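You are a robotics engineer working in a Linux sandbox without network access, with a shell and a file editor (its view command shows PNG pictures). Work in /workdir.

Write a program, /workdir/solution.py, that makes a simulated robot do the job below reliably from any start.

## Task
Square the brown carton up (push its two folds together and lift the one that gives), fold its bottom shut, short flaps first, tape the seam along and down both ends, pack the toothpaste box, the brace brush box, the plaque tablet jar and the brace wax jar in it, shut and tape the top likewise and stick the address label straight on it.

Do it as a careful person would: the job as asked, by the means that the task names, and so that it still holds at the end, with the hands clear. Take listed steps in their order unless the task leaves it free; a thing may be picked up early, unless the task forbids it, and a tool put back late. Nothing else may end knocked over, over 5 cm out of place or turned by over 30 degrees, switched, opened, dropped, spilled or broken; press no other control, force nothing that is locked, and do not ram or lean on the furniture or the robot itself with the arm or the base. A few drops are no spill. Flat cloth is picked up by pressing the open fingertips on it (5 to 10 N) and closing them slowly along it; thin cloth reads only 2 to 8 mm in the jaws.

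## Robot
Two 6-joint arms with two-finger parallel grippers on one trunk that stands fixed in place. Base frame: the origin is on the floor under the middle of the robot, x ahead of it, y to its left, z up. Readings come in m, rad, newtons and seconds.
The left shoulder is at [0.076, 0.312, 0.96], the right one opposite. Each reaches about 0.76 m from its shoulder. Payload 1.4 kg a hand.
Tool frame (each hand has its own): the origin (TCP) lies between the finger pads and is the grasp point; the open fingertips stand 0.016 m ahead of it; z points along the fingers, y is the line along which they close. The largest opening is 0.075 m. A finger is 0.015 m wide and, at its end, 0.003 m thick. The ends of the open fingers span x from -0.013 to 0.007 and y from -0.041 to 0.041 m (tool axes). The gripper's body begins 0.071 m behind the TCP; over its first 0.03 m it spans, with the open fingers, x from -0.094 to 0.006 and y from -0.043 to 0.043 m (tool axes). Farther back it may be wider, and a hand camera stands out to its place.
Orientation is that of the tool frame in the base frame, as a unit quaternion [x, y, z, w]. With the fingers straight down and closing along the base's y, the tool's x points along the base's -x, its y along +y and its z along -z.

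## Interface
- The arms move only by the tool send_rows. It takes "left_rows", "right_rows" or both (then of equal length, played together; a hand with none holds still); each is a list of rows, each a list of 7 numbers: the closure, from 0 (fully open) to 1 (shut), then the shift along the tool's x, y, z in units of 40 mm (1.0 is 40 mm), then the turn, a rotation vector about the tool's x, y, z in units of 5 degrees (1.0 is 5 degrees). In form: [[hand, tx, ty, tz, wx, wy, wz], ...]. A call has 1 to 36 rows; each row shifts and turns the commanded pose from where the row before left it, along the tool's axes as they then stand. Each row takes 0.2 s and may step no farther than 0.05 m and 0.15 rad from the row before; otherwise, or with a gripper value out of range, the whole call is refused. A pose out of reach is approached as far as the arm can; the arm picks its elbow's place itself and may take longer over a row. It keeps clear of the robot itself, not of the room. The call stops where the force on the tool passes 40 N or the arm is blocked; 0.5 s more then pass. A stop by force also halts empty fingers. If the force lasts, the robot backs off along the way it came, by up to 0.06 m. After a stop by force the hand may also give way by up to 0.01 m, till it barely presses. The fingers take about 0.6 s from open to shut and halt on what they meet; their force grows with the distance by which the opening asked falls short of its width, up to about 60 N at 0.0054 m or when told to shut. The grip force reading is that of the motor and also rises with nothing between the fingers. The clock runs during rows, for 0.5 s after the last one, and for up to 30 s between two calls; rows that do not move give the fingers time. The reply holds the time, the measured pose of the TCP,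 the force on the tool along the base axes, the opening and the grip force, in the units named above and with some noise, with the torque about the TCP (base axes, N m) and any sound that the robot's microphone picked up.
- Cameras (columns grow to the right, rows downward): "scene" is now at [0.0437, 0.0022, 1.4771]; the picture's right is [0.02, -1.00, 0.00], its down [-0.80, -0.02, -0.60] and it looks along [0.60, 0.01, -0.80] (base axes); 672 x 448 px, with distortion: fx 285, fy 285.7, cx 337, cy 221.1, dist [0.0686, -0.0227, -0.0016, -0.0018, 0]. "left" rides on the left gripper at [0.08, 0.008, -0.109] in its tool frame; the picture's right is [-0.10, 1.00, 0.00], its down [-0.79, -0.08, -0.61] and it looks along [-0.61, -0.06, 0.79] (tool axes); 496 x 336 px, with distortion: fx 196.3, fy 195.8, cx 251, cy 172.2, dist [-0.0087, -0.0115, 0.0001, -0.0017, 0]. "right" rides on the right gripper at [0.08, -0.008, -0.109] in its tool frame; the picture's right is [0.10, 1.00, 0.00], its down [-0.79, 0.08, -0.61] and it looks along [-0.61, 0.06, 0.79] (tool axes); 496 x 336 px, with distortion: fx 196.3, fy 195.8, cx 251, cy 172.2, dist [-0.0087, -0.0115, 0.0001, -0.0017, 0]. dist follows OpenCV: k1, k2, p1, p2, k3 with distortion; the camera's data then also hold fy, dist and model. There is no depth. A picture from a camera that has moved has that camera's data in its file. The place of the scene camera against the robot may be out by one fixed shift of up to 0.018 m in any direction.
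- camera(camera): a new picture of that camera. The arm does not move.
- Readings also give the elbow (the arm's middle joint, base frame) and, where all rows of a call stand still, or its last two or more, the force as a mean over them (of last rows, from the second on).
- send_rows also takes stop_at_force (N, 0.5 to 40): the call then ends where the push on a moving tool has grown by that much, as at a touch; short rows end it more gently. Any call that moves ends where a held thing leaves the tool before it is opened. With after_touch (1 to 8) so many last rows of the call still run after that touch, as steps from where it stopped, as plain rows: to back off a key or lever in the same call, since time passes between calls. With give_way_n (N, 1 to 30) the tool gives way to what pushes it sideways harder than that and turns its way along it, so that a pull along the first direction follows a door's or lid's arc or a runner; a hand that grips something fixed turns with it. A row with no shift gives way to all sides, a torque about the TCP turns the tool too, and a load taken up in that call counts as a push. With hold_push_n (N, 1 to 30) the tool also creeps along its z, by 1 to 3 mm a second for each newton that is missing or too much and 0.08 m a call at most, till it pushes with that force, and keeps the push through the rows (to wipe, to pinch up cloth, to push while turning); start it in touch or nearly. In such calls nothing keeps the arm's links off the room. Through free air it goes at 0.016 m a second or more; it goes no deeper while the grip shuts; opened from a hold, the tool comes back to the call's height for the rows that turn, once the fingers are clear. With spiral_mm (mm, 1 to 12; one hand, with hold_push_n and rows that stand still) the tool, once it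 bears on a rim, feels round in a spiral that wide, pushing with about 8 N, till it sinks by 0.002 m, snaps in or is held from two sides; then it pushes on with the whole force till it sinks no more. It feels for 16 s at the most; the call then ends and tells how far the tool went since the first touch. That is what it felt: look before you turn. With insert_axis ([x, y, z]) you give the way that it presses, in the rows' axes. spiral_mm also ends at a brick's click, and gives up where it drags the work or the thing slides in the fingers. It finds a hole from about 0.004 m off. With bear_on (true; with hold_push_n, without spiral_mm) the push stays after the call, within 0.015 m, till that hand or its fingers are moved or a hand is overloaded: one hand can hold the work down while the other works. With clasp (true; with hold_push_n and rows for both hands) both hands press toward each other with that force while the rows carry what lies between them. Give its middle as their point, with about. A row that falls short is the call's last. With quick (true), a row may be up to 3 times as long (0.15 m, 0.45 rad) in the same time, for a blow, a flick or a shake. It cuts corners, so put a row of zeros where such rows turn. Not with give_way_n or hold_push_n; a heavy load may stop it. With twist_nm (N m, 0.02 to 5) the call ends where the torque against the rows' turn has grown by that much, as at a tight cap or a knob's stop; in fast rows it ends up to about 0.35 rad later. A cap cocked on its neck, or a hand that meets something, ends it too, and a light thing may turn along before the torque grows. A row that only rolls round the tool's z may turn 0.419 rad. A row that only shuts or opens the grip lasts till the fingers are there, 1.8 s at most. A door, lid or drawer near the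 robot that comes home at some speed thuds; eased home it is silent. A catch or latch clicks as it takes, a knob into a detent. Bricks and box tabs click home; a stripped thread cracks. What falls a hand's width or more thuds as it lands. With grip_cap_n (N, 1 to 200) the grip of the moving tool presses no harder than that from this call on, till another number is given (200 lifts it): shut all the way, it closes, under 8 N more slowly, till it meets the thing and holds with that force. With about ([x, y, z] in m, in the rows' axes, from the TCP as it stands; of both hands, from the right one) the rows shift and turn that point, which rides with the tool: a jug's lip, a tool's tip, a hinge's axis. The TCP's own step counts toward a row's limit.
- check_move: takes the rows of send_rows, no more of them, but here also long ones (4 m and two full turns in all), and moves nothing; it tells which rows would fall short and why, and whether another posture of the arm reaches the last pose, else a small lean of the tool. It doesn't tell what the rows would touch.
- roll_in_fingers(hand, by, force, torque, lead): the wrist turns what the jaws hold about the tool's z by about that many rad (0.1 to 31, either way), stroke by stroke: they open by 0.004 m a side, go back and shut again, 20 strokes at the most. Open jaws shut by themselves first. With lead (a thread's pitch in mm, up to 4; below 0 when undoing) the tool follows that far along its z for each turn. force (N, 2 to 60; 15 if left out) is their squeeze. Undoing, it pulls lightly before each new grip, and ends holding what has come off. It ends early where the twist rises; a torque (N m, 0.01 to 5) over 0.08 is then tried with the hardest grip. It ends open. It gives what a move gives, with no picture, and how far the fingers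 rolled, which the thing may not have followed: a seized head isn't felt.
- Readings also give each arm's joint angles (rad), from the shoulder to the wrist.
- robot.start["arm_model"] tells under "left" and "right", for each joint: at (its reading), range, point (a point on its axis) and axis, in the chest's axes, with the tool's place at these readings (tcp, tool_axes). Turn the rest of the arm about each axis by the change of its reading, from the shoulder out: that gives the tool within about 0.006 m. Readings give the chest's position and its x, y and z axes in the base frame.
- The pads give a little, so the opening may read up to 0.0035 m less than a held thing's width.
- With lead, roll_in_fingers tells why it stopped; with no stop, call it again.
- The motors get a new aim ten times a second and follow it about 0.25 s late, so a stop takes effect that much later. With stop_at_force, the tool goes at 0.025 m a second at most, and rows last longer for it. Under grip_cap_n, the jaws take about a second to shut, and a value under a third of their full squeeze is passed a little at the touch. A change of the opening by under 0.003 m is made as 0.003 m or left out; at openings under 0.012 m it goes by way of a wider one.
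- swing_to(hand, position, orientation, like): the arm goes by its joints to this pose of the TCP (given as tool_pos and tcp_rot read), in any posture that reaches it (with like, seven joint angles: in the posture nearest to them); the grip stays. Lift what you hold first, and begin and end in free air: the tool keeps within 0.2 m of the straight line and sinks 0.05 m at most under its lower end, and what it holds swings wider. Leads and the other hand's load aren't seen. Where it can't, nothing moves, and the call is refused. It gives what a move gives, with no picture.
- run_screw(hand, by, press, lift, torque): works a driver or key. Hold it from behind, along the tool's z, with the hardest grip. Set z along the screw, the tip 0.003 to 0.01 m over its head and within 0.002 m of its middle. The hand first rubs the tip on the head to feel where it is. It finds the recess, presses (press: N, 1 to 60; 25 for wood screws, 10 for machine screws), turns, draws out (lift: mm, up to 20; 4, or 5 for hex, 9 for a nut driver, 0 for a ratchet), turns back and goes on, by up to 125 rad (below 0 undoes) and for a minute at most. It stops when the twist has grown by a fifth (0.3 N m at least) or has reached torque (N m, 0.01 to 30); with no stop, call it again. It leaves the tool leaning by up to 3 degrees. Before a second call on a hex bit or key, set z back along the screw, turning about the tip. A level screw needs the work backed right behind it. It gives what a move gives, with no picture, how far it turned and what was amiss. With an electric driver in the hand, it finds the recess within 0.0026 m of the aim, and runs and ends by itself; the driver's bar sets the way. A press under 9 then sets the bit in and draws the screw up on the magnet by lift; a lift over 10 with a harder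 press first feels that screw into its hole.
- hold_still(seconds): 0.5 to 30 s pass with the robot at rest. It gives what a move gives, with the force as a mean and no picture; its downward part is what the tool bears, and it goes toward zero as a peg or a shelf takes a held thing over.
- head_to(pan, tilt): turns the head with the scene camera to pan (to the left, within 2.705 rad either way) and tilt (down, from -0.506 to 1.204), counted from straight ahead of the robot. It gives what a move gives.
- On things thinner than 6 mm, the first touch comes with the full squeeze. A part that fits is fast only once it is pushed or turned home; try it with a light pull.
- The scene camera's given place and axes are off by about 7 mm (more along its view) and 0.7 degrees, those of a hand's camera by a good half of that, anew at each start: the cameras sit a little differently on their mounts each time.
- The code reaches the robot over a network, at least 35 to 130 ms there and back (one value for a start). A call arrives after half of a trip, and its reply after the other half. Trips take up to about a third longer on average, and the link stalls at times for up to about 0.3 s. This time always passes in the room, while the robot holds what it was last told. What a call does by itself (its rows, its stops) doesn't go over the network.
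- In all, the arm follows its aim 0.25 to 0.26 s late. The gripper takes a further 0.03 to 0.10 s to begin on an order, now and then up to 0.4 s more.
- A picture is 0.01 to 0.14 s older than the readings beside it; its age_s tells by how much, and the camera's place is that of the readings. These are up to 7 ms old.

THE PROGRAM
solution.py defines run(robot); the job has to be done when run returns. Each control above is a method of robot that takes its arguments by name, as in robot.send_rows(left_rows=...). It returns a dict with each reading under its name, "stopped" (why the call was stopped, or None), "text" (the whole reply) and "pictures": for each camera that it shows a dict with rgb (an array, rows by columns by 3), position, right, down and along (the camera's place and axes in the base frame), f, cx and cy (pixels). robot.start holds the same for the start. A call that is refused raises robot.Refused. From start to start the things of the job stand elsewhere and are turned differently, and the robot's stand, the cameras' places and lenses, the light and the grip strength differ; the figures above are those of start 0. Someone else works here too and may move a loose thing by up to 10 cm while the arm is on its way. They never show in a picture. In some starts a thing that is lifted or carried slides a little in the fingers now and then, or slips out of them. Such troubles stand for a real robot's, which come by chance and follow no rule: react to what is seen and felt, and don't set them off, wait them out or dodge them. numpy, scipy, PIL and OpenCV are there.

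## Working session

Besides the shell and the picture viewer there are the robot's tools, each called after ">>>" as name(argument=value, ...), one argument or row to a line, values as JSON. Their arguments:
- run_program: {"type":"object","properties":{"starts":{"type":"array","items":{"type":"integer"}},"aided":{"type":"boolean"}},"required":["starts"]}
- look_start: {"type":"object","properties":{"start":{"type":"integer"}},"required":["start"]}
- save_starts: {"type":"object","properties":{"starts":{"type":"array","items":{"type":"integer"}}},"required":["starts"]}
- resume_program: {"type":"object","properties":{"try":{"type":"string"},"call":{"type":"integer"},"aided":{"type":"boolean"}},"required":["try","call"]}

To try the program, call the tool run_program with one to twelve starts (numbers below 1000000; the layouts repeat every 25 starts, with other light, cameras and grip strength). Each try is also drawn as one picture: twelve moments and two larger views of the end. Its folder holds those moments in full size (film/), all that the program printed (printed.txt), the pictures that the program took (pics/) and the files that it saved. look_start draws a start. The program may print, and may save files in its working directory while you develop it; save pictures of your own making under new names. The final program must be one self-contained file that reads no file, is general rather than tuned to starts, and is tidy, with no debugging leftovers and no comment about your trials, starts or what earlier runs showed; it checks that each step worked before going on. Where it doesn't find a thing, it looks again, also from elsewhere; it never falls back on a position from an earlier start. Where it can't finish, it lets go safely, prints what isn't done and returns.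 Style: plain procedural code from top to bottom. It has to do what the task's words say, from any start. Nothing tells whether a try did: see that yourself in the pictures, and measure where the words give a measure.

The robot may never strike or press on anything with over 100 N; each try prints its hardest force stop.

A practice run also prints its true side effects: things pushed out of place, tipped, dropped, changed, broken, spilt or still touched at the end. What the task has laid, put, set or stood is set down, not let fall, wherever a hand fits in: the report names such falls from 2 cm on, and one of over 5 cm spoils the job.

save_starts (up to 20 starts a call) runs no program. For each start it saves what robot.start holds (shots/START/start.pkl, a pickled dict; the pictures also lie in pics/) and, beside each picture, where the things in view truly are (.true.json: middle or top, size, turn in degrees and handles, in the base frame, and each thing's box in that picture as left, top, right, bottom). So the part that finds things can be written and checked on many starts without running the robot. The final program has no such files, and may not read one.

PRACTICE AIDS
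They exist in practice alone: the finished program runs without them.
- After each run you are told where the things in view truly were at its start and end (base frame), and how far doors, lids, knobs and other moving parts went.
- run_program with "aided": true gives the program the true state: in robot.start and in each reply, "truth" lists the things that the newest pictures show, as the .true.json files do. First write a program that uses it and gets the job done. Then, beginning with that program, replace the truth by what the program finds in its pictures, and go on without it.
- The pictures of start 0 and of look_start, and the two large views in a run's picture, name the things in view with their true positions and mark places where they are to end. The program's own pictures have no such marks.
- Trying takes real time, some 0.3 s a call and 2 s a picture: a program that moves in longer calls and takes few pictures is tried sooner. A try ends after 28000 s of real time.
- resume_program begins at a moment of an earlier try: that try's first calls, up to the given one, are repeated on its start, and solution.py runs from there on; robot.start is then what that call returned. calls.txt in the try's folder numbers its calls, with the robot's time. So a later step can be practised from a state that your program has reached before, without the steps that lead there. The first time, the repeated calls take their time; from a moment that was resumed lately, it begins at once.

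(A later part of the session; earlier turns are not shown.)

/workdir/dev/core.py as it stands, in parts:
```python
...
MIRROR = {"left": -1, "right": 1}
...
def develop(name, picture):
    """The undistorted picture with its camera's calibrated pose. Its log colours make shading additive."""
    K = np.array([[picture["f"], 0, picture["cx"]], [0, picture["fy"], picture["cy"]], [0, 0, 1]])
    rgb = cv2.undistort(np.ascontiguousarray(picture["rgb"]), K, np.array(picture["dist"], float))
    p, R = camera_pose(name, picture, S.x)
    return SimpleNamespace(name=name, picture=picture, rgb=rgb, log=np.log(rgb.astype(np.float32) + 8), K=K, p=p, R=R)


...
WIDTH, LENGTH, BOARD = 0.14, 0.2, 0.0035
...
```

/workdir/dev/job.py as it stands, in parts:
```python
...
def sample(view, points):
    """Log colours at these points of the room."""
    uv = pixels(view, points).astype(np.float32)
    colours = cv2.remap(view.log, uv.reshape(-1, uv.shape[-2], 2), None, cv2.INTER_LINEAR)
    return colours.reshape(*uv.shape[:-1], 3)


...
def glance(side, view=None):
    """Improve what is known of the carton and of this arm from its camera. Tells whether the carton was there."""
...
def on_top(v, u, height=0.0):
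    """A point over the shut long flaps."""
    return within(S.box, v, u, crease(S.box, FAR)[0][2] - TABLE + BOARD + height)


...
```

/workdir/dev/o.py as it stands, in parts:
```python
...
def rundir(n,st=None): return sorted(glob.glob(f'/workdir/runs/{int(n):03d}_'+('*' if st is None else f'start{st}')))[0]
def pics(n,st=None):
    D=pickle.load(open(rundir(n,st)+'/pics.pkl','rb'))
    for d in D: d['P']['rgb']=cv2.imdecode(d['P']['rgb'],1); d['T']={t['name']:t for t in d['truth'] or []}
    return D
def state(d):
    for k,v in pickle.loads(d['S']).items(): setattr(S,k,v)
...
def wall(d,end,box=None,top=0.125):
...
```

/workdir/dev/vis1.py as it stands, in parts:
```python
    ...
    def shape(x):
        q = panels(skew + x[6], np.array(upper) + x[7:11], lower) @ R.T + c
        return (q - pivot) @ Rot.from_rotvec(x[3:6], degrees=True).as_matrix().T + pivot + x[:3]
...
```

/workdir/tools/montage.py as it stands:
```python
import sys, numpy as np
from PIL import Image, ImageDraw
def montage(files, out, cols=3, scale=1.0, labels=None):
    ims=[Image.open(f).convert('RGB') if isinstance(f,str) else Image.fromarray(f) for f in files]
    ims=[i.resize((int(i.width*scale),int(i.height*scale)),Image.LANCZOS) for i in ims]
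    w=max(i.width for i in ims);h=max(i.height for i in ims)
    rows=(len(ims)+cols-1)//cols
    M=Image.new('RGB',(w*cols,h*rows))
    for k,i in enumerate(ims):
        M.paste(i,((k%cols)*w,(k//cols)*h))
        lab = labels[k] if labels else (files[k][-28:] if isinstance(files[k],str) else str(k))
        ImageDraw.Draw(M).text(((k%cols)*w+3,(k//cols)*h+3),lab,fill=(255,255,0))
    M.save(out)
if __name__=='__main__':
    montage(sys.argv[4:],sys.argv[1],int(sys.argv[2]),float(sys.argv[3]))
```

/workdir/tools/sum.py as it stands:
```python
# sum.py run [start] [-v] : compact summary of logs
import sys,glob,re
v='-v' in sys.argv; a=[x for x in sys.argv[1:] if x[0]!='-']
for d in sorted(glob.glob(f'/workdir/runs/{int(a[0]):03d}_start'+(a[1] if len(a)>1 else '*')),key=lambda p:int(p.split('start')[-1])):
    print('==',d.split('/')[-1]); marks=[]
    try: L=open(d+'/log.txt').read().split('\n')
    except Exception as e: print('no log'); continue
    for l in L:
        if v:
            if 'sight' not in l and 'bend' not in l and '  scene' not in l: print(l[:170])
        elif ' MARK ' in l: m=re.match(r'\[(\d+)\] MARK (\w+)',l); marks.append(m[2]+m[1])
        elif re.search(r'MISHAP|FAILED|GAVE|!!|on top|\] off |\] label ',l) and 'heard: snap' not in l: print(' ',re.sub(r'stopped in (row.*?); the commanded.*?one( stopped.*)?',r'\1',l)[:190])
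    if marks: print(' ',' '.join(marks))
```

```bash
cd /workdir && ls -la runs/123_*/pics.pkl runs/122_*/pics.pkl 2>/dev/null; cat dev/o.py; cat tmp/span.py; grep -n "tail\|seam" runs/123_start1916/log.txt; cat tools/final.py
```

```text
-rw-r--r-- 1 agent agent 36800720 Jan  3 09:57 runs/122_start1127/pics.pkl
-rw-r--r-- 1 agent agent 38326998 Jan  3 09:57 runs/122_start1231/pics.pkl
-rw-r--r-- 1 agent agent 34853926 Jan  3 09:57 runs/122_start1339/pics.pkl
-rw-r--r-- 1 agent agent 38616324 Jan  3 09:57 runs/122_start1444/pics.pkl
-rw-r--r-- 1 agent agent 38264482 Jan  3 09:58 runs/122_start1660/pics.pkl
-rw-r--r-- 1 agent agent 23274896 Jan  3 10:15 runs/123_start1548/pics.pkl
-rw-r--r-- 1 agent agent 38682647 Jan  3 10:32 runs/123_start1809/pics.pkl
-rw-r--r-- 1 agent agent 40276547 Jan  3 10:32 runs/123_start1916/pics.pkl
-rw-r--r-- 1 agent agent 35627715 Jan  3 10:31 runs/123_start2020/pics.pkl
-rw-r--r-- 1 agent agent 38479877 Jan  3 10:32 runs/123_start2204/pics.pkl
-rw-r--r-- 1 agent agent 37409841 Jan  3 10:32 runs/123_start2324/pics.pkl
"""offline: core + job + helpers"""
import sys,os,glob,pickle,time
sys.path[:0]=['/workdir/dev','/workdir/tools']
BLOB=None
exec(open('/workdir/dev/core.py').read()+(open('/workdir/dev/job.py').read() if os.path.exists('/workdir/dev/job.py') else '')+open('/workdir/dev/dbg.py').read())
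from montage import montage
loud=sight; sight=_sight
S.x=np.zeros(N); S.P=np.diag(DOUBT**2); S.n=0
def rundir(n,st=None): return sorted(glob.glob(f'/workdir/runs/{int(n):03d}_'+('*' if st is None else f'start{st}')))[0]
def pics(n,st=None):
    D=pickle.load(open(rundir(n,st)+'/pics.pkl','rb'))
    for d in D: d['P']['rgb']=cv2.imdecode(d['P']['rgb'],1); d['T']={t['name']:t for t in d['truth'] or []}
    return D
def state(d):
    for k,v in pickle.loads(d['S']).items(): setattr(S,k,v)
def draw(view,shape,z,im=None,col=(0,255,255),zoom=2):
    im=cv2.resize(view.rgb,None,fx=zoom,fy=zoom,interpolation=cv2.INTER_CUBIC) if im is None else im
    place,_=outline(view,shape,z,8/zoom)
    for u in place(z): cv2.circle(im,tuple(np.rint(((u+0.5)*zoom-0.5)*16).astype(int)),14,col,-1,cv2.LINE_AA,4)
    return im
def refit(d,zoom=1,crop=None):
    state(d); v=develop(d['name'],d['P']); r=sight(v,shape_of(S.guess)); im=cv2.resize(v.rgb,None,fx=zoom,fy=zoom,interpolation=cv2.INTER_CUBIC)
    place,normal=outline(v,shape_of(S.guess),r.z,6 if d['name']!='scene' else 3.5); uv=place(r.z); e,dark=edge_strength(v,uv,normal,6,True)
    m=2.5*1.5*gaussian_filter1d(e,1.5,1,mode='constant')[:,12]
    for u,a,k in zip(uv,m,dark[:,12]): cv2.circle(im,tuple(np.rint(((u+0.5)*zoom-0.5)*16).astype(int)),16,(0,0,255) if k else (0,255,0) if a>0.12 else (255,255,0) if a>0.05 else (255,0,0),-1,cv2.LINE_AA,4)
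    print(d['n'],d['name'],f'{r.score:.0f}/{r.share:.2f}/{r.count}',mm(r.z[:3]),np.round(r.z[3:6],1),np.round(r.z[6:]*[1e3,1e3,1,1,1,1,1,1],1))
    return im if crop is None else im[crop[1]*zoom:crop[3]*zoom,crop[0]*zoom:crop[2]*zoom]
def wall(d,end,box=None,top=0.125):
    state(d); v=develop(d['name'],d['P']); b=box or S.box
    vs=np.arange(-0.08,0.08,0.0005)*-end; hs=np.arange(top,-0.005,-0.0005)
    P=b.c+np.stack(np.broadcast_arrays(vs[None,:],end*0.1035,hs[:,None]),-1)@rz(b.yaw).T
    im=cv2.remap(v.rgb,pixels(v,P).astype(np.float32),None,cv2.INTER_CUBIC)
    for h in np.arange(0,top,0.01):
        y=int((top-h)/0.0005); cv2.line(im,(0,y),(12,y),(255,255,255),1); cv2.putText(im,str(int(round(h*1000))),(14,y+4),0,0.35,(255,255,255),1)
    return im
exec(open('/workdir/dev/o.py').read())
run,start,a,b=map(int,sys.argv[1:5]); D=[d for d in pics(run,start) if a<=d['n']<=b and (len(sys.argv)<6 or d['name'] in sys.argv[5])]
montage([d['P']['rgb'] for d in D],'/workdir/tmp/m.png',min(len(D),3),0.9,[str(d['n']) for d in D])
162:[234]   tail left True 1.0
164:[237]   tail right True 0.0
165:[238]   seam 1.0
346:[498]   tail left True 1.0
348:[501]   tail right True 0.0
349:[502]   seam 1.0
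# final.py [out] : the program without the development traces
import re,sys,ast
src=open('/workdir/dev/core.py').read()+open('/workdir/dev/job.py').read()
src='\n'.join(re.sub(r'; (tr\(|say\(|mark\(|S\.round).*','',l) for l in src.split('\n'))
src=re.sub(r'except Trouble as trouble:\n\s+pass\n','except Trouble:\n',src)
tree=ast.parse(src)
import builtins
names={n.id for n in ast.walk(tree) if isinstance(n,ast.Name) and isinstance(n.ctx,ast.Load)}
bound={n.id for n in ast.walk(tree) if isinstance(n,ast.Name) and isinstance(n.ctx,ast.Store)}|{n.name for n in ast.walk(tree) if isinstance(n,(ast.FunctionDef,ast.ClassDef,ast.ExceptHandler))}|{n.arg for n in ast.walk(tree) if isinstance(n,ast.arg)}|{(a.asname or a.name) for n in ast.walk(tree) if isinstance(n,(ast.Import,ast.ImportFrom)) for a in n.names}
print('undefined:',names-bound-set(dir(builtins)),'unused:',bound-names-{None,'_','run'},'lines:',src.count('\n'),'longest:',max(map(len,src.split('\n'))))
open(sys.argv[1] if len(sys.argv)>1 else '/workdir/solution.py','w').write(src)
```

```bash
cd /workdir && cat > tmp/rt.py <<'EOF'
exec(open('/workdir/dev/o.py').read())
ims,labels=[],[]
for st in (1916,1809,2020,2204,2324):
    log=open(rundir(123,st)+'/log.txt').read()
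    ns=[(int(a),b) for a,b in re.findall(r'\[(\d+)\]\s+tail right \w+ ([\d.]+)',log)]
    D=pics(123,st)
    for n,share in ns:
        d=[d for d in D if d['n']==n and d['name']=='right'][0]
        w=wall(d,-1); im=d['P']['rgb']
        w=cv2.resize(w,(int(w.shape[1]*336/w.shape[0]),336))
        ims.append(np.hstack([im,w])); labels.append(f'{st} {n} {share}')
montage(ims,'/workdir/tmp/m.png',2,0.9,labels)
EOF
python3 tmp/rt.py
```

```text
(no output)
```

View /workdir/tmp/m.png

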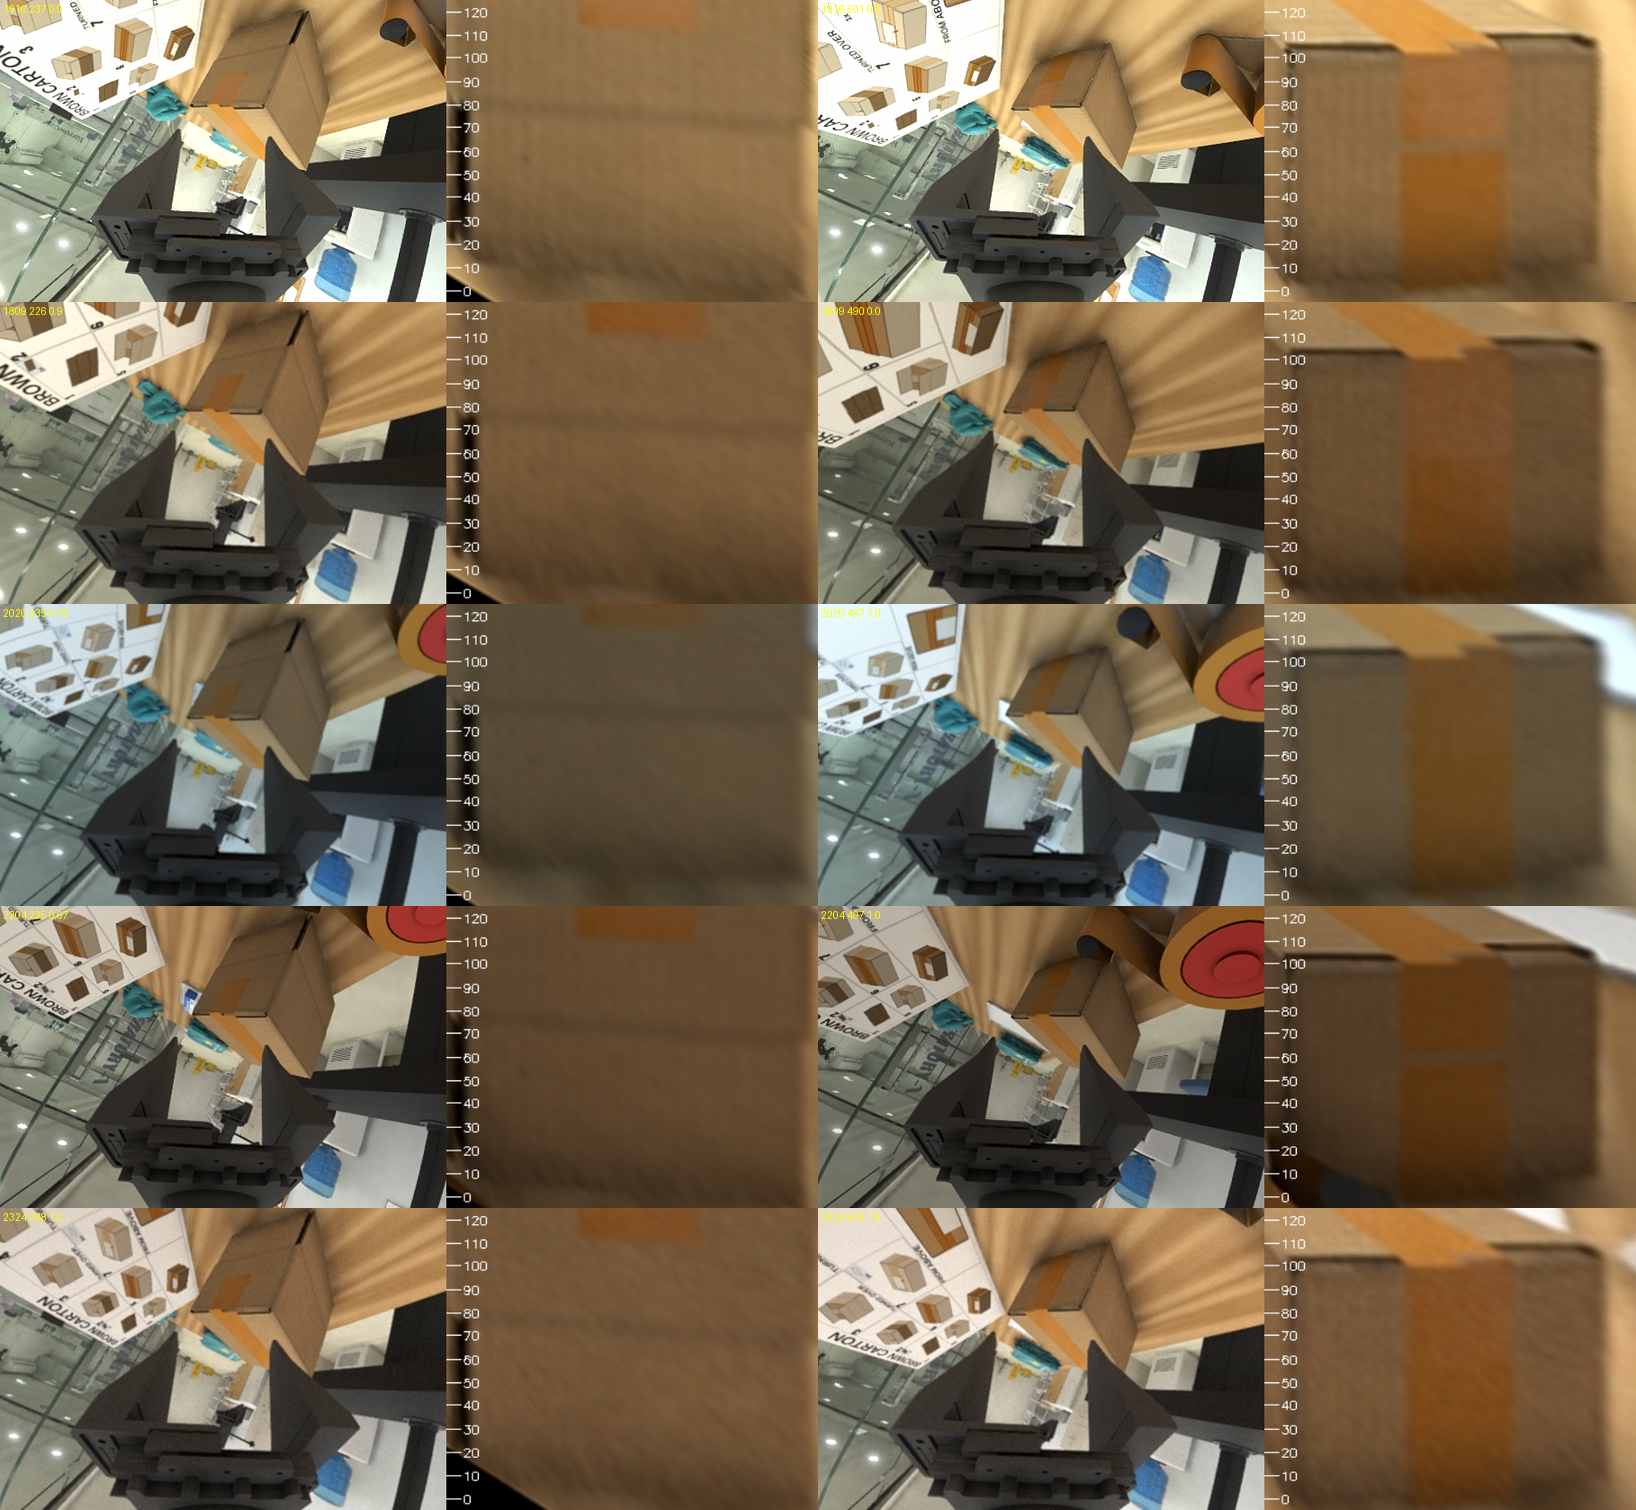

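```bash
cd /workdir && cat > tmp/rt2.py <<'EOF'
exec(open('/workdir/dev/o.py').read())
for run,st in ((123,1916),(123,1809),(123,2020),(123,2204),(123,2324)):
    log=open(rundir(run,st)+'/log.txt').read()
    ns=[(int(a),s,b) for a,s,b in re.findall(r'\[(\d+)\]\s+tail (\w+) \w+ ([\d.]+)',log)]
    D=pics(run,st)
    for n,side,share in ns:
        d=[d for d in D if d['n']==n and d['name']==side][0]
        state(d); view=develop(side,d['P']); there=glance(side,view); view=develop(side,d['P'])
        end=-MIRROR[side]*(LENGTH/2+BOARD)
        def warmth(vs):
            c=sample(view,np.array([on_top(v,end,-depth) for v in vs for depth in np.linspace(0.012,0.03,7)]))
            return c[:,0]-c[:,2]
        a,b=warmth((-0.008,0,0.008)),warmth((-0.05,-0.04,0.04,0.05))
        print(st,n,side,share,np.round([a.min()-np.median(b),np.median(a)-np.median(b),b.min()-np.median(b),b.max()-np.median(b)],2))
EOF
python3 tmp/rt2.py; grep -n "MISHAP\|GAVE\|stop" runs/123_start1809/log.txt runs/123_start1548/log.txt | cut -c1-260; sed -n '/^\[470\]/,/^\[495\]/p' runs/123_start1809/log.txt | cut -c1-220
```

```text
1916 234 left 1.0 [ 0.59  0.64 -0.03  0.02]
1916 237 right 0.0 [ 0.27  0.3  -0.03  0.02]
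1916 498 left 1.0 [ 0.73  0.76 -0.05  0.03]
1916 501 right 0.0 [ 0.21  0.25 -0.03  0.03]
1809 223 left 1.0 [ 0.6   0.64 -0.04  0.03]
1809 226 right 0.9 [ 0.4   0.44 -0.03  0.04]
1809 487 left 1.0 [ 0.7   0.75 -0.05  0.05]
1809 490 right 0.0 [ 0.22  0.24 -0.03  0.04]
2020 232 left 1.0 [ 0.46  0.48 -0.03  0.03]
2020 235 right 0.76 [ 0.35  0.37 -0.02  0.02]
2020 494 left 1.0 [ 0.5   0.56 -0.04  0.04]
2020 497 right 1.0 [ 0.4   0.45 -0.02  0.02]
2204 232 left 1.0 [ 0.42  0.45 -0.04  0.03]
2204 235 right 0.67 [ 0.36  0.4  -0.03  0.03]
2204 494 left 1.0 [ 0.4   0.42 -0.03  0.01]
2204 497 right 1.0 [ 0.57  0.61 -0.05  0.03]
2324 235 left 1.0 [ 0.53  0.56 -0.03  0.02]
2324 238 right 1.0 [ 0.43  0.45 -0.02  0.05]
2324 500 left 1.0 [ 0.67  0.71 -0.04  0.03]
2324 503 right 1.0 [ 0.39  0.46 -0.05  0.05]
runs/123_start1809/log.txt:343:[482] !! stopped in row 1 (right hand): the force on the tool passed its limit at 40 N (the readings are from after the stop); the commanded pose is now the measured one stopped in row 1 (right hand): the force on the tool passed
runs/123_start1809/log.txt:344:[484] MISHAP after the strip
runs/123_start1548/log.txt:146:[212] !! stopped in row 27 (right hand): the held thing left the tool; the commanded pose is now the measured one stopped in row 27 (right hand): the held thing left the tool; the commanded pose is now the measured one
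runs/123_start1548/log.txt:147:[212] MISHAP a move was cut short (stopped in row 27 (right hand): the held thing left the tool; the commanded pose is now the measured one) tape:1573 <genexpr>:1573 tape_first_end:1494
runs/123_start1548/log.txt:170:[238] MISHAP the tape gun lies out of reach tape:1566 park_gun:1052 topple_gun:974 easiest:958
runs/123_start1548/log.txt:181:[246] MISHAP the tape gun lies out of reach tape:1566 park_gun:1052 topple_gun:974 easiest:958
runs/123_start1548/log.txt:192:[254] MISHAP the tape gun lies out of reach tape:1566 park_gun:1052 topple_gun:974 easiest:958
runs/123_start1548/log.txt:194:[254] GAVE UP the tape gun lies out of reach
[470]   seat [ 4  0 -7] 0.2 -0.7 1.0 4.0 [-4  0  6]
[471] down [  1 113 -51] rrrrsrrrrrrrrrrrrr
[472] cut 42 [  2 115 -53] rrrrsrrrrrrrrrrrrrsr
[473] cut 32 [  4 119 -51] rrrrsrrrrrrrrrrrrrsrs
[474] off [  2 143 -52] rrrrsrrrrrrrrrrrrrsrs
[478]   seat [ 3  0 -8] 0.3 -0.5 1.0 4.3 [-3  0  7]
[482] !! stopped in row 1 (right hand): the force on the tool passed its limit at 40 N (the readings are from after the stop); the commanded pose is now the measured one stopped in row 1 (right hand): the force on the to
[484] MISHAP after the strip
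[485]   scene ['5/41', '0/37', '1/37', '-20/15', '-0/36'] 0.73
[487]   sight left 21/0.64/49 [-1  0 -1] [-0.2 -0.2 -0.1] [1 0]
[487]   tail left True 1.0
[490]   sight right 26/0.54/53 [-1  0  1] [-0.   0.2  0.1] [0 0]
[490]   tail right True 0.0
[491]   seam 1.0
[491] MARK tape [461  -4] yaw 54.4 skew 86.8 [90 90 90 90] err  
[492]   gun scene (array([ 267, -432]), 51, 1, 0) [np.float64(2.25), np.float64(1.38), np.float64(1.64), np.float64(1.39)]
[492]   ways True ['plain', 'reversed', 'from the far side']
[498]   low True
[505]   gun scene (array([ 323, -330]), 0, 1, 0) [np.float64(2.25), np.float64(1.62), np.float64(1.36), np.float64(1.55)]
[505] MARK gun [461  -4] yaw 54.4 skew 86.8 [90 90 90 90] err  
[507]   label [ 429 -479  740] 1.0
[509]   closer (array([ 435, -485,  740]), np.float64(0.0), 0.67)
[510] under [-38   3  69]
[511] touch [-31   4  73] 0
[513] pinched 0.0005 [-33   3  89] 0
[516]   sight left 20/0.49/42 [ 0 -1  1] [-0.1 -0.1 -0. ] [0 0]
[519]   in hand [ -3  -2 740] 2.0
[521] laid
[523] pinned
[525] pulled
[532] label
[534]   sight left 16/0.44/36 [ 0 -1  1] [-0.1 -0.1 -0.1] [0 0]
[534]   on top (array([-31,   8,   0]), np.float64(-1.0))
```

```bash
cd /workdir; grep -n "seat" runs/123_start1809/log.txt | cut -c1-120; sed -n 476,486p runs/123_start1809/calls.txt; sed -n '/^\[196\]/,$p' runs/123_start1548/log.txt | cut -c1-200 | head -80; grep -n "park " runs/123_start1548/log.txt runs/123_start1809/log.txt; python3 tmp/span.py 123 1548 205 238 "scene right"
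```

```text
136:[179]   seat [ 0  0 -2] -0.8 -0.3 1.0 1.4 [0 0 4]
137:[181]   seat [ 1  0 -3] 0.2 -0.4 1.0 3.1 [-1  0  2]
139:[185]   seat [ 2  0 -5] 2.1 -0.5 0.97 5.6 [-2  0 -1]
141:[188]   seat [ 2  0 -5] 2.0 -0.2 0.94 6.6 [-2  0 -1]
144:[193]   seat [ 1  0 -3] 0.2 -0.9 1.0 3.7 [-1  0  2]
147:[198]   seat [ 1  0 -4] 0.5 -0.7 1.0 3.9 [-1  0  2]
150:[203]   seat [ 1  0 -2] -0.2 -0.8 1.0 2.6 [-1  0  3]
153:[206]   seat [ 0  0 -3] -0.3 -0.5 1.0 2.9 [0 0 4]
158:[214]   seat [ 0  0 -2] -0.2 -0.3 1.0 3.5 [0 0 3]
318:[441]   seat [ 3  0 -7] -0.3 -0.3 1.0 2.6 [-3  0  8]
319:[443]   seat [ 4  0 -8] 0.6 -0.7 1.0 4.3 [-3  0  6]
321:[447]   seat [ 4  0 -8] 1.2 -0.7 0.97 5.6 [-4  0  4]
323:[450]   seat [ 4  0 -8] 1.2 -0.5 0.97 5.4 [-4  0  5]
326:[454]   seat [ 4  0 -9] 1.4 -0.9 1.0 3.5 [-4  0  4]
328:[457]   seat [ 4  0 -9] 1.3 -0.8 1.0 5.0 [-4  0  5]
331:[462]   seat [ 4  0 -8] 0.4 -0.8 0.97 5.6 [-3  0  6]
334:[467]   seat [ 4  0 -8] 0.1 -0.7 1.0 3.9 [-4  0  7]
337:[470]   seat [ 4  0 -7] 0.2 -0.7 1.0 4.0 [-4  0  6]
342:[478]   seat [ 3  0 -8] 0.3 -0.5 1.0 4.3 [-3  0  7]
476 1116.3 s send_rows
477 1121.6 s send_rows
478 1121.6 s camera
479 1127.5 s send_rows
480 1129.1 s send_rows
481 1131.2 s send_rows
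482 1132.0 s send_rows
483 1133.2 s send_rows
484 1137.5 s send_rows
485 1137.6 s camera
486 1141.0 s send_rows
runs/123_start1548/log.txt:10:[19] park [ 355 -340  740] 59
runs/123_start1809/log.txt:10:[19] park [ 265 -445  740] 50
```

View /workdir/tmp/m.png

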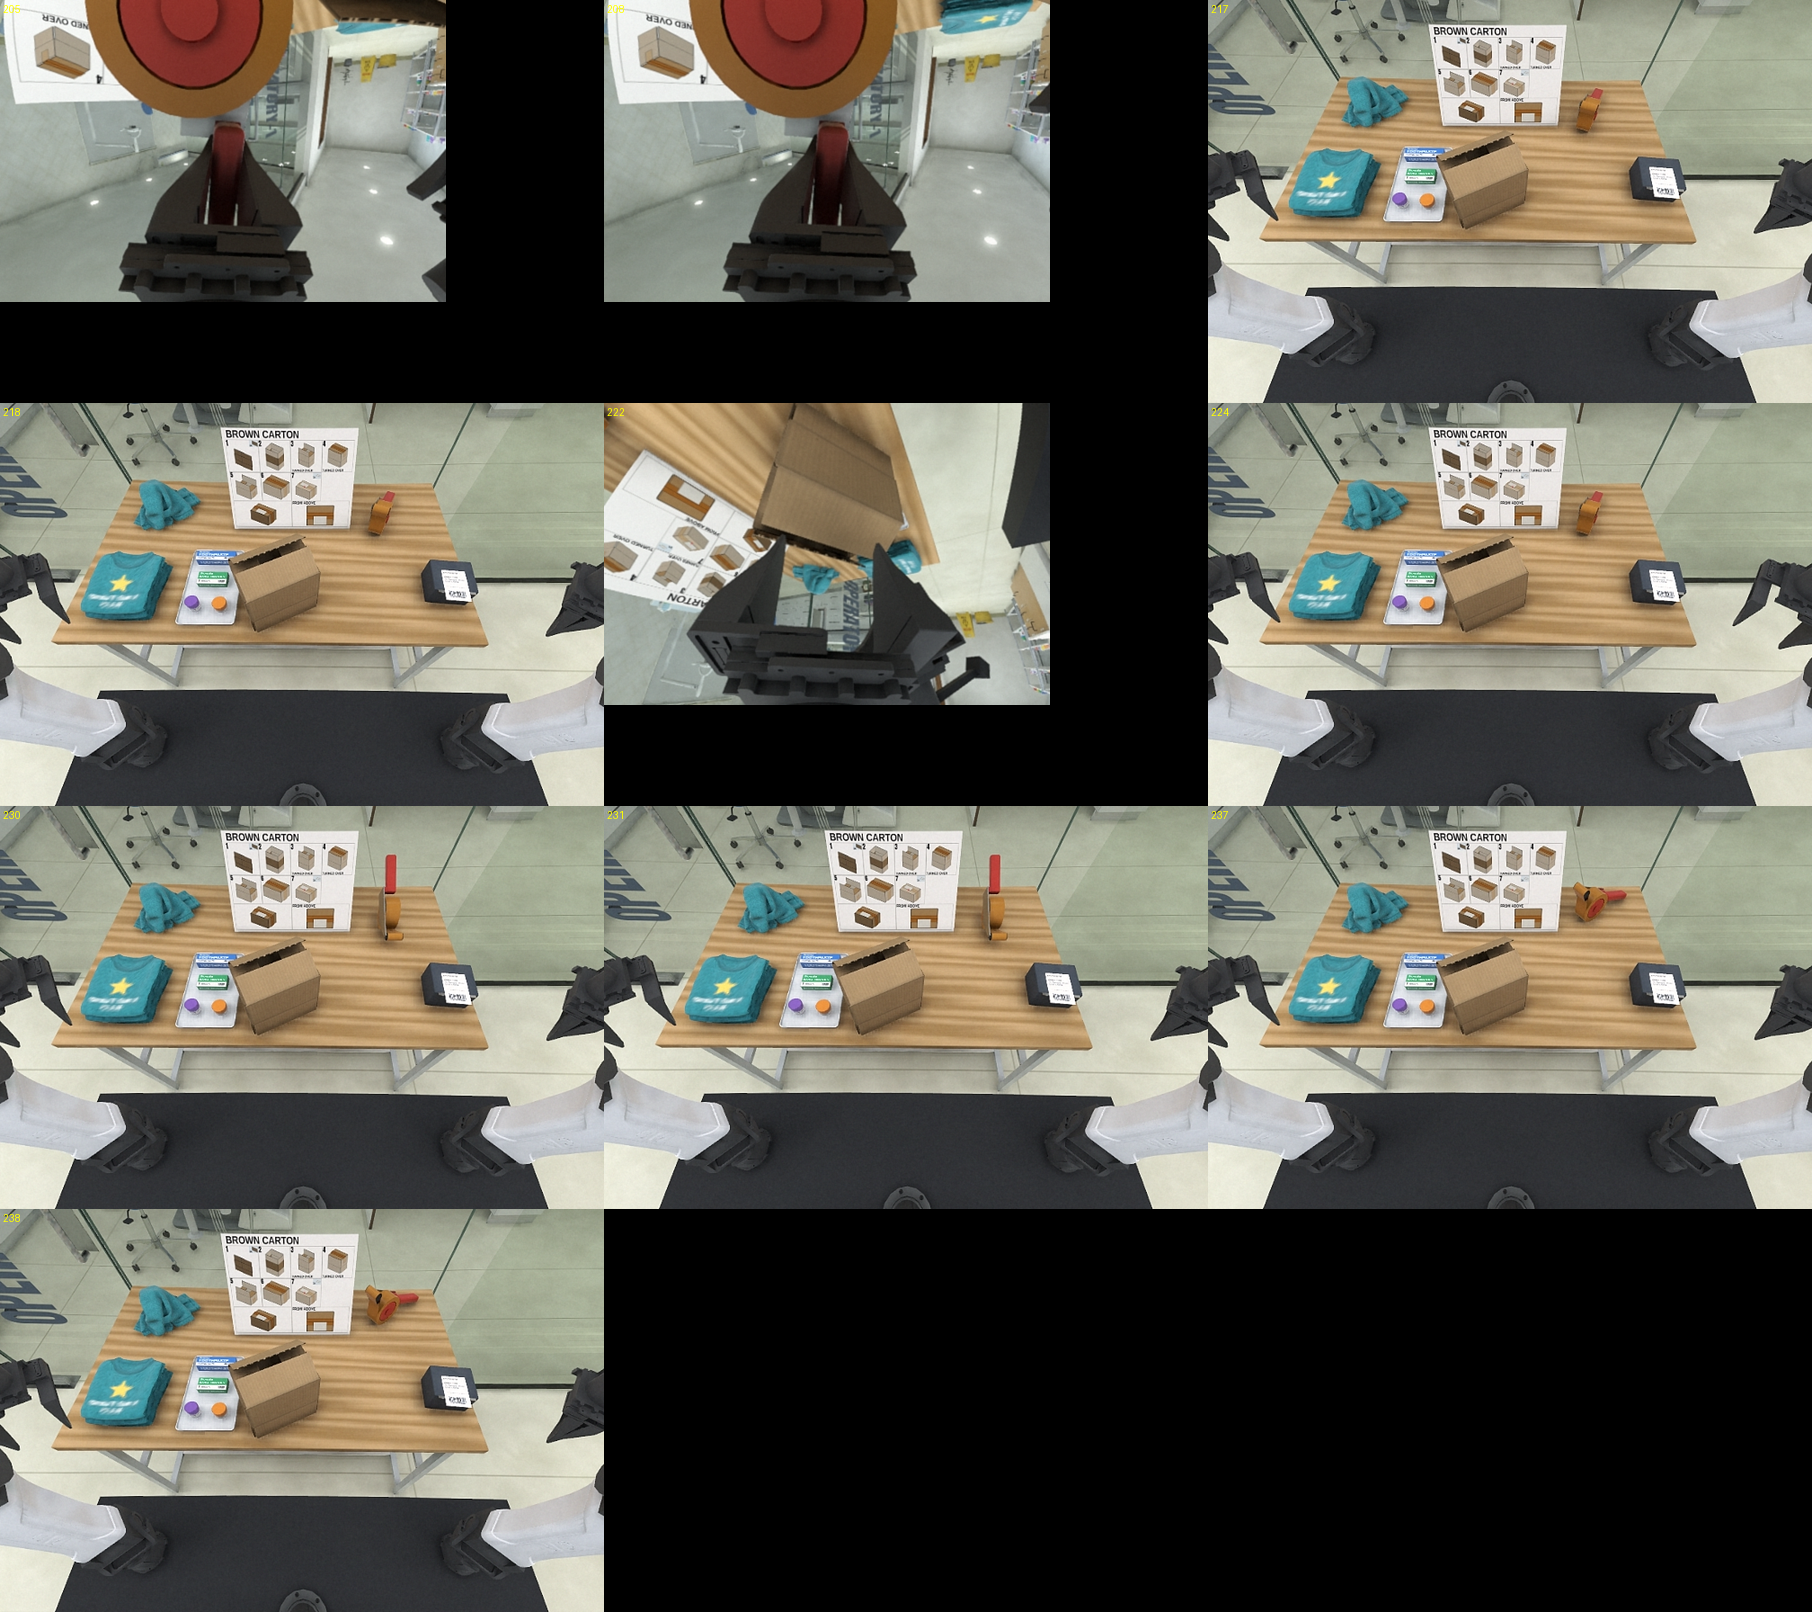

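```bash
cd /workdir && sed -n '132,194p' runs/123_start1548/log.txt | cut -c1-190 | grep -v "sight\|scene \["; cat runs/123_start1548/printed.txt; cat dev/drop.py; cat tmp/dl.sh; cat dev/dbg.py
```

```text
[177] MARK far [462  15] yaw 55.1 skew 91.4 [49 89 53 90] err  
[178]   gun scene (array([ 432, -274]), -6, 1, 0) [np.float64(2.25), np.float64(1.5), np.float64(1.36), np.float64(1.66)]
[178]   ways False ['plain']
[184]   low True
[191]   gun scene (array([ 345, -342]), 54, 1, 0) [np.float64(2.25), np.float64(1.25), np.float64(1.6), np.float64(1.37)]
[191]   ways True ['plain', 'reversed']
[199]   seat [1 0 3] 0.7 -0.7 1.0 1.6 [-1  0 -5]
[201]   seat [ 1 -1  1] 1.5 -0.4 1.0 3.7 [-1  0 -6]
[205]   seat [2 0 1] 1.6 -0.6 1.0 3.5 [-2  0 -7]
[207] straddle [-1 70 -3]
[208]   seat [1 0 2] 1.2 -0.6 1.0 4.1 [-1  0 -6]
[210] press [  -3 -110  -42] rr
[211] up [  -6 -110  -13] rrrr
[212] !! stopped in row 27 (right hand): the held thing left the tool; the commanded pose is now the measured one stopped in row 27 (right hand): the held thing left the tool; the commanded 
[212] MISHAP a move was cut short (stopped in row 27 (right hand): the held thing left the tool; the commanded pose is now the measured one) tape:1573 <genexpr>:1573 tape_first_end:1494
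[212] then
[223] MARK again [458  81] yaw 27.4 skew 92.7 [54 88 53 91] err  
[224]   gun scene (array([ 888, -312]), 153, 0, -21) [np.float64(1.25), np.float64(1.38), np.float64(2.1), np.float64(1.72)]
[224]   ways False []
[224]   topple [ 778 -257  795] [-0.45 -0.89  0.  ] -0.452 -0.421
[224]   lean [ 0.81 -0.47 -0.34] 6.7
[227] toppled [ 744 -288  851] 0.0 40
[231]   gun scene (array([ 901, -296]), -180, 0, 25) [np.float64(1.5), np.float64(1.5), np.float64(1.44), np.float64(1.75)]
[231]   ways False []
[231]   topple [ 800 -296  795] [-0.  1. -0.] -0.454 -0.474
[231]   lean [ 0.78  0.45 -0.42] 7.0
[234] toppled [ 787 -262  853] 0.0 40
[238]   gun scene (array([ 919, -384]), 123, 0, -21) [np.float64(1.56), np.float64(1.62), np.float64(2.1), np.float64(1.99)]
[238]   ways False []
[238]   topple [ 852 -282  795] [-0.84 -0.54  0.  ] -0.489 -0.415
[238]   lean [ 0.21 -0.37 -0.91] -9.2
[238] MISHAP the tape gun lies out of reach tape:1566 park_gun:1052 topple_gun:974 easiest:958
[238] then
[245] MARK again [458  81] yaw 27.3 skew 92.5 [54 88 53 90] err  
[246]   gun scene (array([ 919, -384]), 123, 0, -21) [np.float64(1.53), np.float64(1.62), np.float64(2.05), np.float64(1.99)]
[246]   ways False []
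[246]   topple [ 852 -282  795] [-0.84 -0.54  0.  ] -0.489 -0.415
[246]   lean [ 0.21 -0.37 -0.91] -9.2
[246] MISHAP the tape gun lies out of reach tape:1566 park_gun:1052 topple_gun:974 easiest:958
[246] then
[253] MARK again [458  81] yaw 27.3 skew 92.4 [54 88 53 91] err  
[254]   gun scene (array([ 919, -384]), 123, 0, -21) [np.float64(1.53), np.float64(1.62), np.float64(2.1), np.float64(1.99)]
[254]   ways False []
[254]   topple [ 852 -282  795] [-0.84 -0.54  0.  ] -0.489 -0.415
[254]   lean [ 0.21 -0.37 -0.91] -9.2
[254] MISHAP the tape gun lies out of reach tape:1566 park_gun:1052 topple_gun:974 easiest:958
[254] then
[254] GAVE UP the tape gun lies out of reach
Stopped because the tape gun lies out of reach. Not done: shutting and taping its bottom, packing it, shutting and taping its top, labelling it.
def dropping(move, share):
    """run a move, but open the jaws part way"""
    global play
    real = play
    def play(paths, **o):
        path = short_steps(paths)["right"]; k = int(share * (len(path) - 1))
        real({"right": path[:k] + [(p, R, 0.04) for p, R, _ in (path[k:] + path[-1:] * 3)[:3]]})
    try: move()
    finally: play = real
    S.held["right"] = None; S.pivot["right"] = TIP * Z
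    S.robot.hold_still(seconds=2); S.robot.camera(camera="scene")
def drop_test(kind, share):
    take_gun("reversed"); lift_gun()
    out = lambda: swing(right=aside()[1])
    if kind == "out": dropping(out, share)
    else:
        out()
        near = lambda: go(right=[rolling(-0.16, -TAIL[0], 0, v=-0.04), rolling(-END - 0.02, -TAIL[0], -8)], step=0.03)
        if kind == "near": dropping(near, share)
        elif kind == "back": dropping(lambda: swing(right=aloft(S.parking)), share)
        else:
            go(right=[aside()[0], rolling(0, 0.08, 10)], step=0.03)
            dropping(lambda: go(right=aside(), step=0.03), share)
    let_go(); look("scene"); say("DROPPED", kind, share, *gn()[3:], flaps())
    attempt(park_gun); look("scene"); say("PARKED", *gn()[3:], flaps())
    with suppress(Trouble): recheck(S.box)
def drops(*cases):
    S.reply = S.robot.start; S.parking.side = 1
    park_gun()
    for case in cases:
        for _ in range(3):
            try: drop_test(*case); break
            except Trouble as t: say("NATURAL", t, frames(t)); let_go(); attempt(park_gun)
python3 tools/sum.py $1 -v | grep -v "ways\|MARK\|then\|lean\|on roll" | sed 's/np.float64//g; s/ \(BBF\|FBF\|LBF\|LW\|RBF\)=[0-9]*//g; s/\[ */[/g; s/  */ /g' | cut -c1-135 | awk '{k=$0; sub(/^\[[0-9]*\]/,"",k); if(!(k in s)) print; s[k]=1}'

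# ================================================================ development harness
import pickle, base64, zlib, time, copy
np.set_printoptions(precision=3, suppress=True, linewidth=200)
SNAP = {}; TRUTH = {}; PICS = []; MASKS = []
def snapshot():
    d = {k: v for k, v in vars(S).items() if k not in ("robot", "view", "seen")}
    d["reply"] = {k: v for k, v in S.reply.items() if k.startswith(("left", "right", "text"))}
    return pickle.dumps(d)
class Counted:
    def __init__(s, r): s._r = r; s.Refused = r.Refused; s.start = r.start
    def __getattr__(s, k):
        f = getattr(s._r, k)
        def g(**kw):
            SNAP[S.n] = snapshot(); S.n += 1
            r = f(**kw)
            if r.get("truth"):
                S.seen = r["truth"]
                for t in r["truth"]: TRUTH[t["name"]] = t
            if k == "camera":
                P = dict(r["pictures"][kw["camera"]]); P["rgb"] = cv2.imencode(".png", P["rgb"])[1]
                PICS.append(dict(n=S.n, name=kw["camera"], P=P, truth=r.get("truth"), S=SNAP[S.n - 1]))
            if k == "send_rows":
                odd = [l for l in r["text"].split("\n") if l and not l.startswith(("left_", "right_", "chest", "head", "t:", "left joints", "right joints", "heard: rip", "heard: snap", "truth", "stops so far"))]
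                if r["stopped"] or odd: say("!!", r["stopped"] or "", " / ".join(odd)[:300])
            return r
        return g
def mm(v): return np.rint(1000 * np.asarray(v)).astype(int)
def force(side): return V(*S.reply[side + "_contact_force"])
LOG = []
def say(*a):
    if "robot" in vars(S): LOG.append(" ".join(map(str, (f"[{S.n}]",) + a)))
    else: print(f"[{S.n}]", *a)
def flaps():
    tr = {t["name"][13:]: t for t in getattr(S, "seen", []) if t["name"].startswith("brown carton")}
    out = " ".join(f"{''.join(w[0] for w in k.split()).upper()}={t['now']:.0f}" for k, t in sorted(tr.items()) if "now" in t and abs(t["now"]) >= 1.5 and k not in ("back wall", "right wall") and not ("bottom" in k and t["now"] > 89.4 and getattr(S, "round", 0) == 1))
    if "" in tr: out += f" |{mm(tr['']['centre'])} {tr['']['yaw']:.0f} {tr['']['tilt']}"
    return out
def tr(*a):
    if "truth" not in S.robot.start: return say(*a)
    S.robot.camera(camera="scene"); say(*a, np.rint(force("left")).astype(int), np.rint(force("right")).astype(int), flaps())
def mark(name):
    b = S.box; seen = {t["name"][13:]: t for t in getattr(S, "seen", []) if t["name"].startswith("brown carton")}
    q = carton_quads(b); walls = q[::3].mean(1)
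    e = [min((walls - t["centre"] for t in [t]).__next__(), key=size) for k, t in seen.items() if k in ("", "back wall", "left wall", "right wall")]
    say("MARK", name, mm(b.c[:2]), f"yaw {b.yaw:.1f} skew {b.skew:.1f}", np.rint(b.upper).astype(int), "err", mm(np.median(e, 0)) if e else "", flaps())
_sight = sight
def sight(view, shape, brown=True):
    r = _sight(view, shape, brown)
    if view.name != "scene": say(f"  sight {view.name} {r.score:.0f}/{r.share:.2f}/{r.count}", mm(r.z[:3]), np.round(r.z[3:6], 1), mm(r.z[6:8] - S.x[N:N + 2]))
    return r
def run(robot):
    if BLOB:
        for k, v in pickle.loads(zlib.decompress(base64.b64decode(BLOB))).items(): setattr(S, k, v)
        S.reply = getattr(S, "reply", robot.start)
        if isinstance(S.heard, str): S.heard = []
    else: begin(robot)
    S.n = getattr(S, "n", 0); S.robot = Counted(robot)
    try: main()
    except Exception as e:
        import traceback; say("FAILED", repr(e), [f"{f.name}:{f.lineno}" for f in traceback.extract_tb(e.__traceback__)][1:]); print(LOG[-1][:400])
    finally:
        open("log.txt", "w").write("\n".join(LOG) + "\n")
        SNAP[S.n] = snapshot(); pickle.dump(SNAP, open("snap.pkl", "wb")); pickle.dump(PICS, open("pics.pkl", "wb"))
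def peek(side):
    """true minus calibrated reading of the tips, by the hand camera"""
    v = look(side); b = S.box; prior = np.diag(np.r_[[0.006] * 3, [2] * 3, [1e-4] * 2, 0.01, 2, [25] * 4] ** 2)
    t = {k["name"][13:]: k for k in S.seen if k["name"].startswith("brown carton")}
    r = fit(v, shape_of(b), np.zeros(14), prior); d = r.z[:3] + np.cross(np.radians(r.z[3:6]), tips(side) - v.p)
    say("  peek", side, f"{r.share:.2f}/{r.count}", mm(rz(b.yaw).T @ d), np.round(r.z[3:6], 1), np.rint(r.z[9:]))
def show_tape():
    b = S.box; h = on_top(0, 0)[2] - TABLE
    swing(left=facing(within(b, 0, 0.1, h - 0.01), lean(b.yaw - 90 - 25, 40, -30), 0.2), wait=1); look("left"); rest()
    swing(right=facing(within(b, 0, -0.1, h - 0.01), lean(b.yaw + 90 - 60, 40, -30), 0.2), wait=1); look("right"); rest()
def where():
    h = "".join(w[0] for w in S.heard)
    return mm(relative(S.box, held_gun()[0] - on_top(0, 0) + S.box.c)), h
def lab():
    t = TRUTH.get("address label")
    return (mm(relative(S.box, V(*t["centre"]))), round(wrap(t["yaw"] - S.box.yaw, 180)), t["tilt"], t["foot_top_z"]) if t else ()
def frames(e):
    import traceback
    return " ".join(f"{f.name}:{f.lineno}" for f in traceback.extract_tb(e.__traceback__) if f.name not in ("attempt", "require", "play", "travel", "go", "<lambda>"))
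def gn():
    t = TRUTH.get("red tape gun")
    return (mm(pose("right")[0]), round(1000 * opening("right"), 1), round(S.reply["right_grip_force"])) + ((mm(t["centre"]), t["yaw"], t["tilt"], t["foot_top_z"], mm(t["handles"][0])) if t else ())
```

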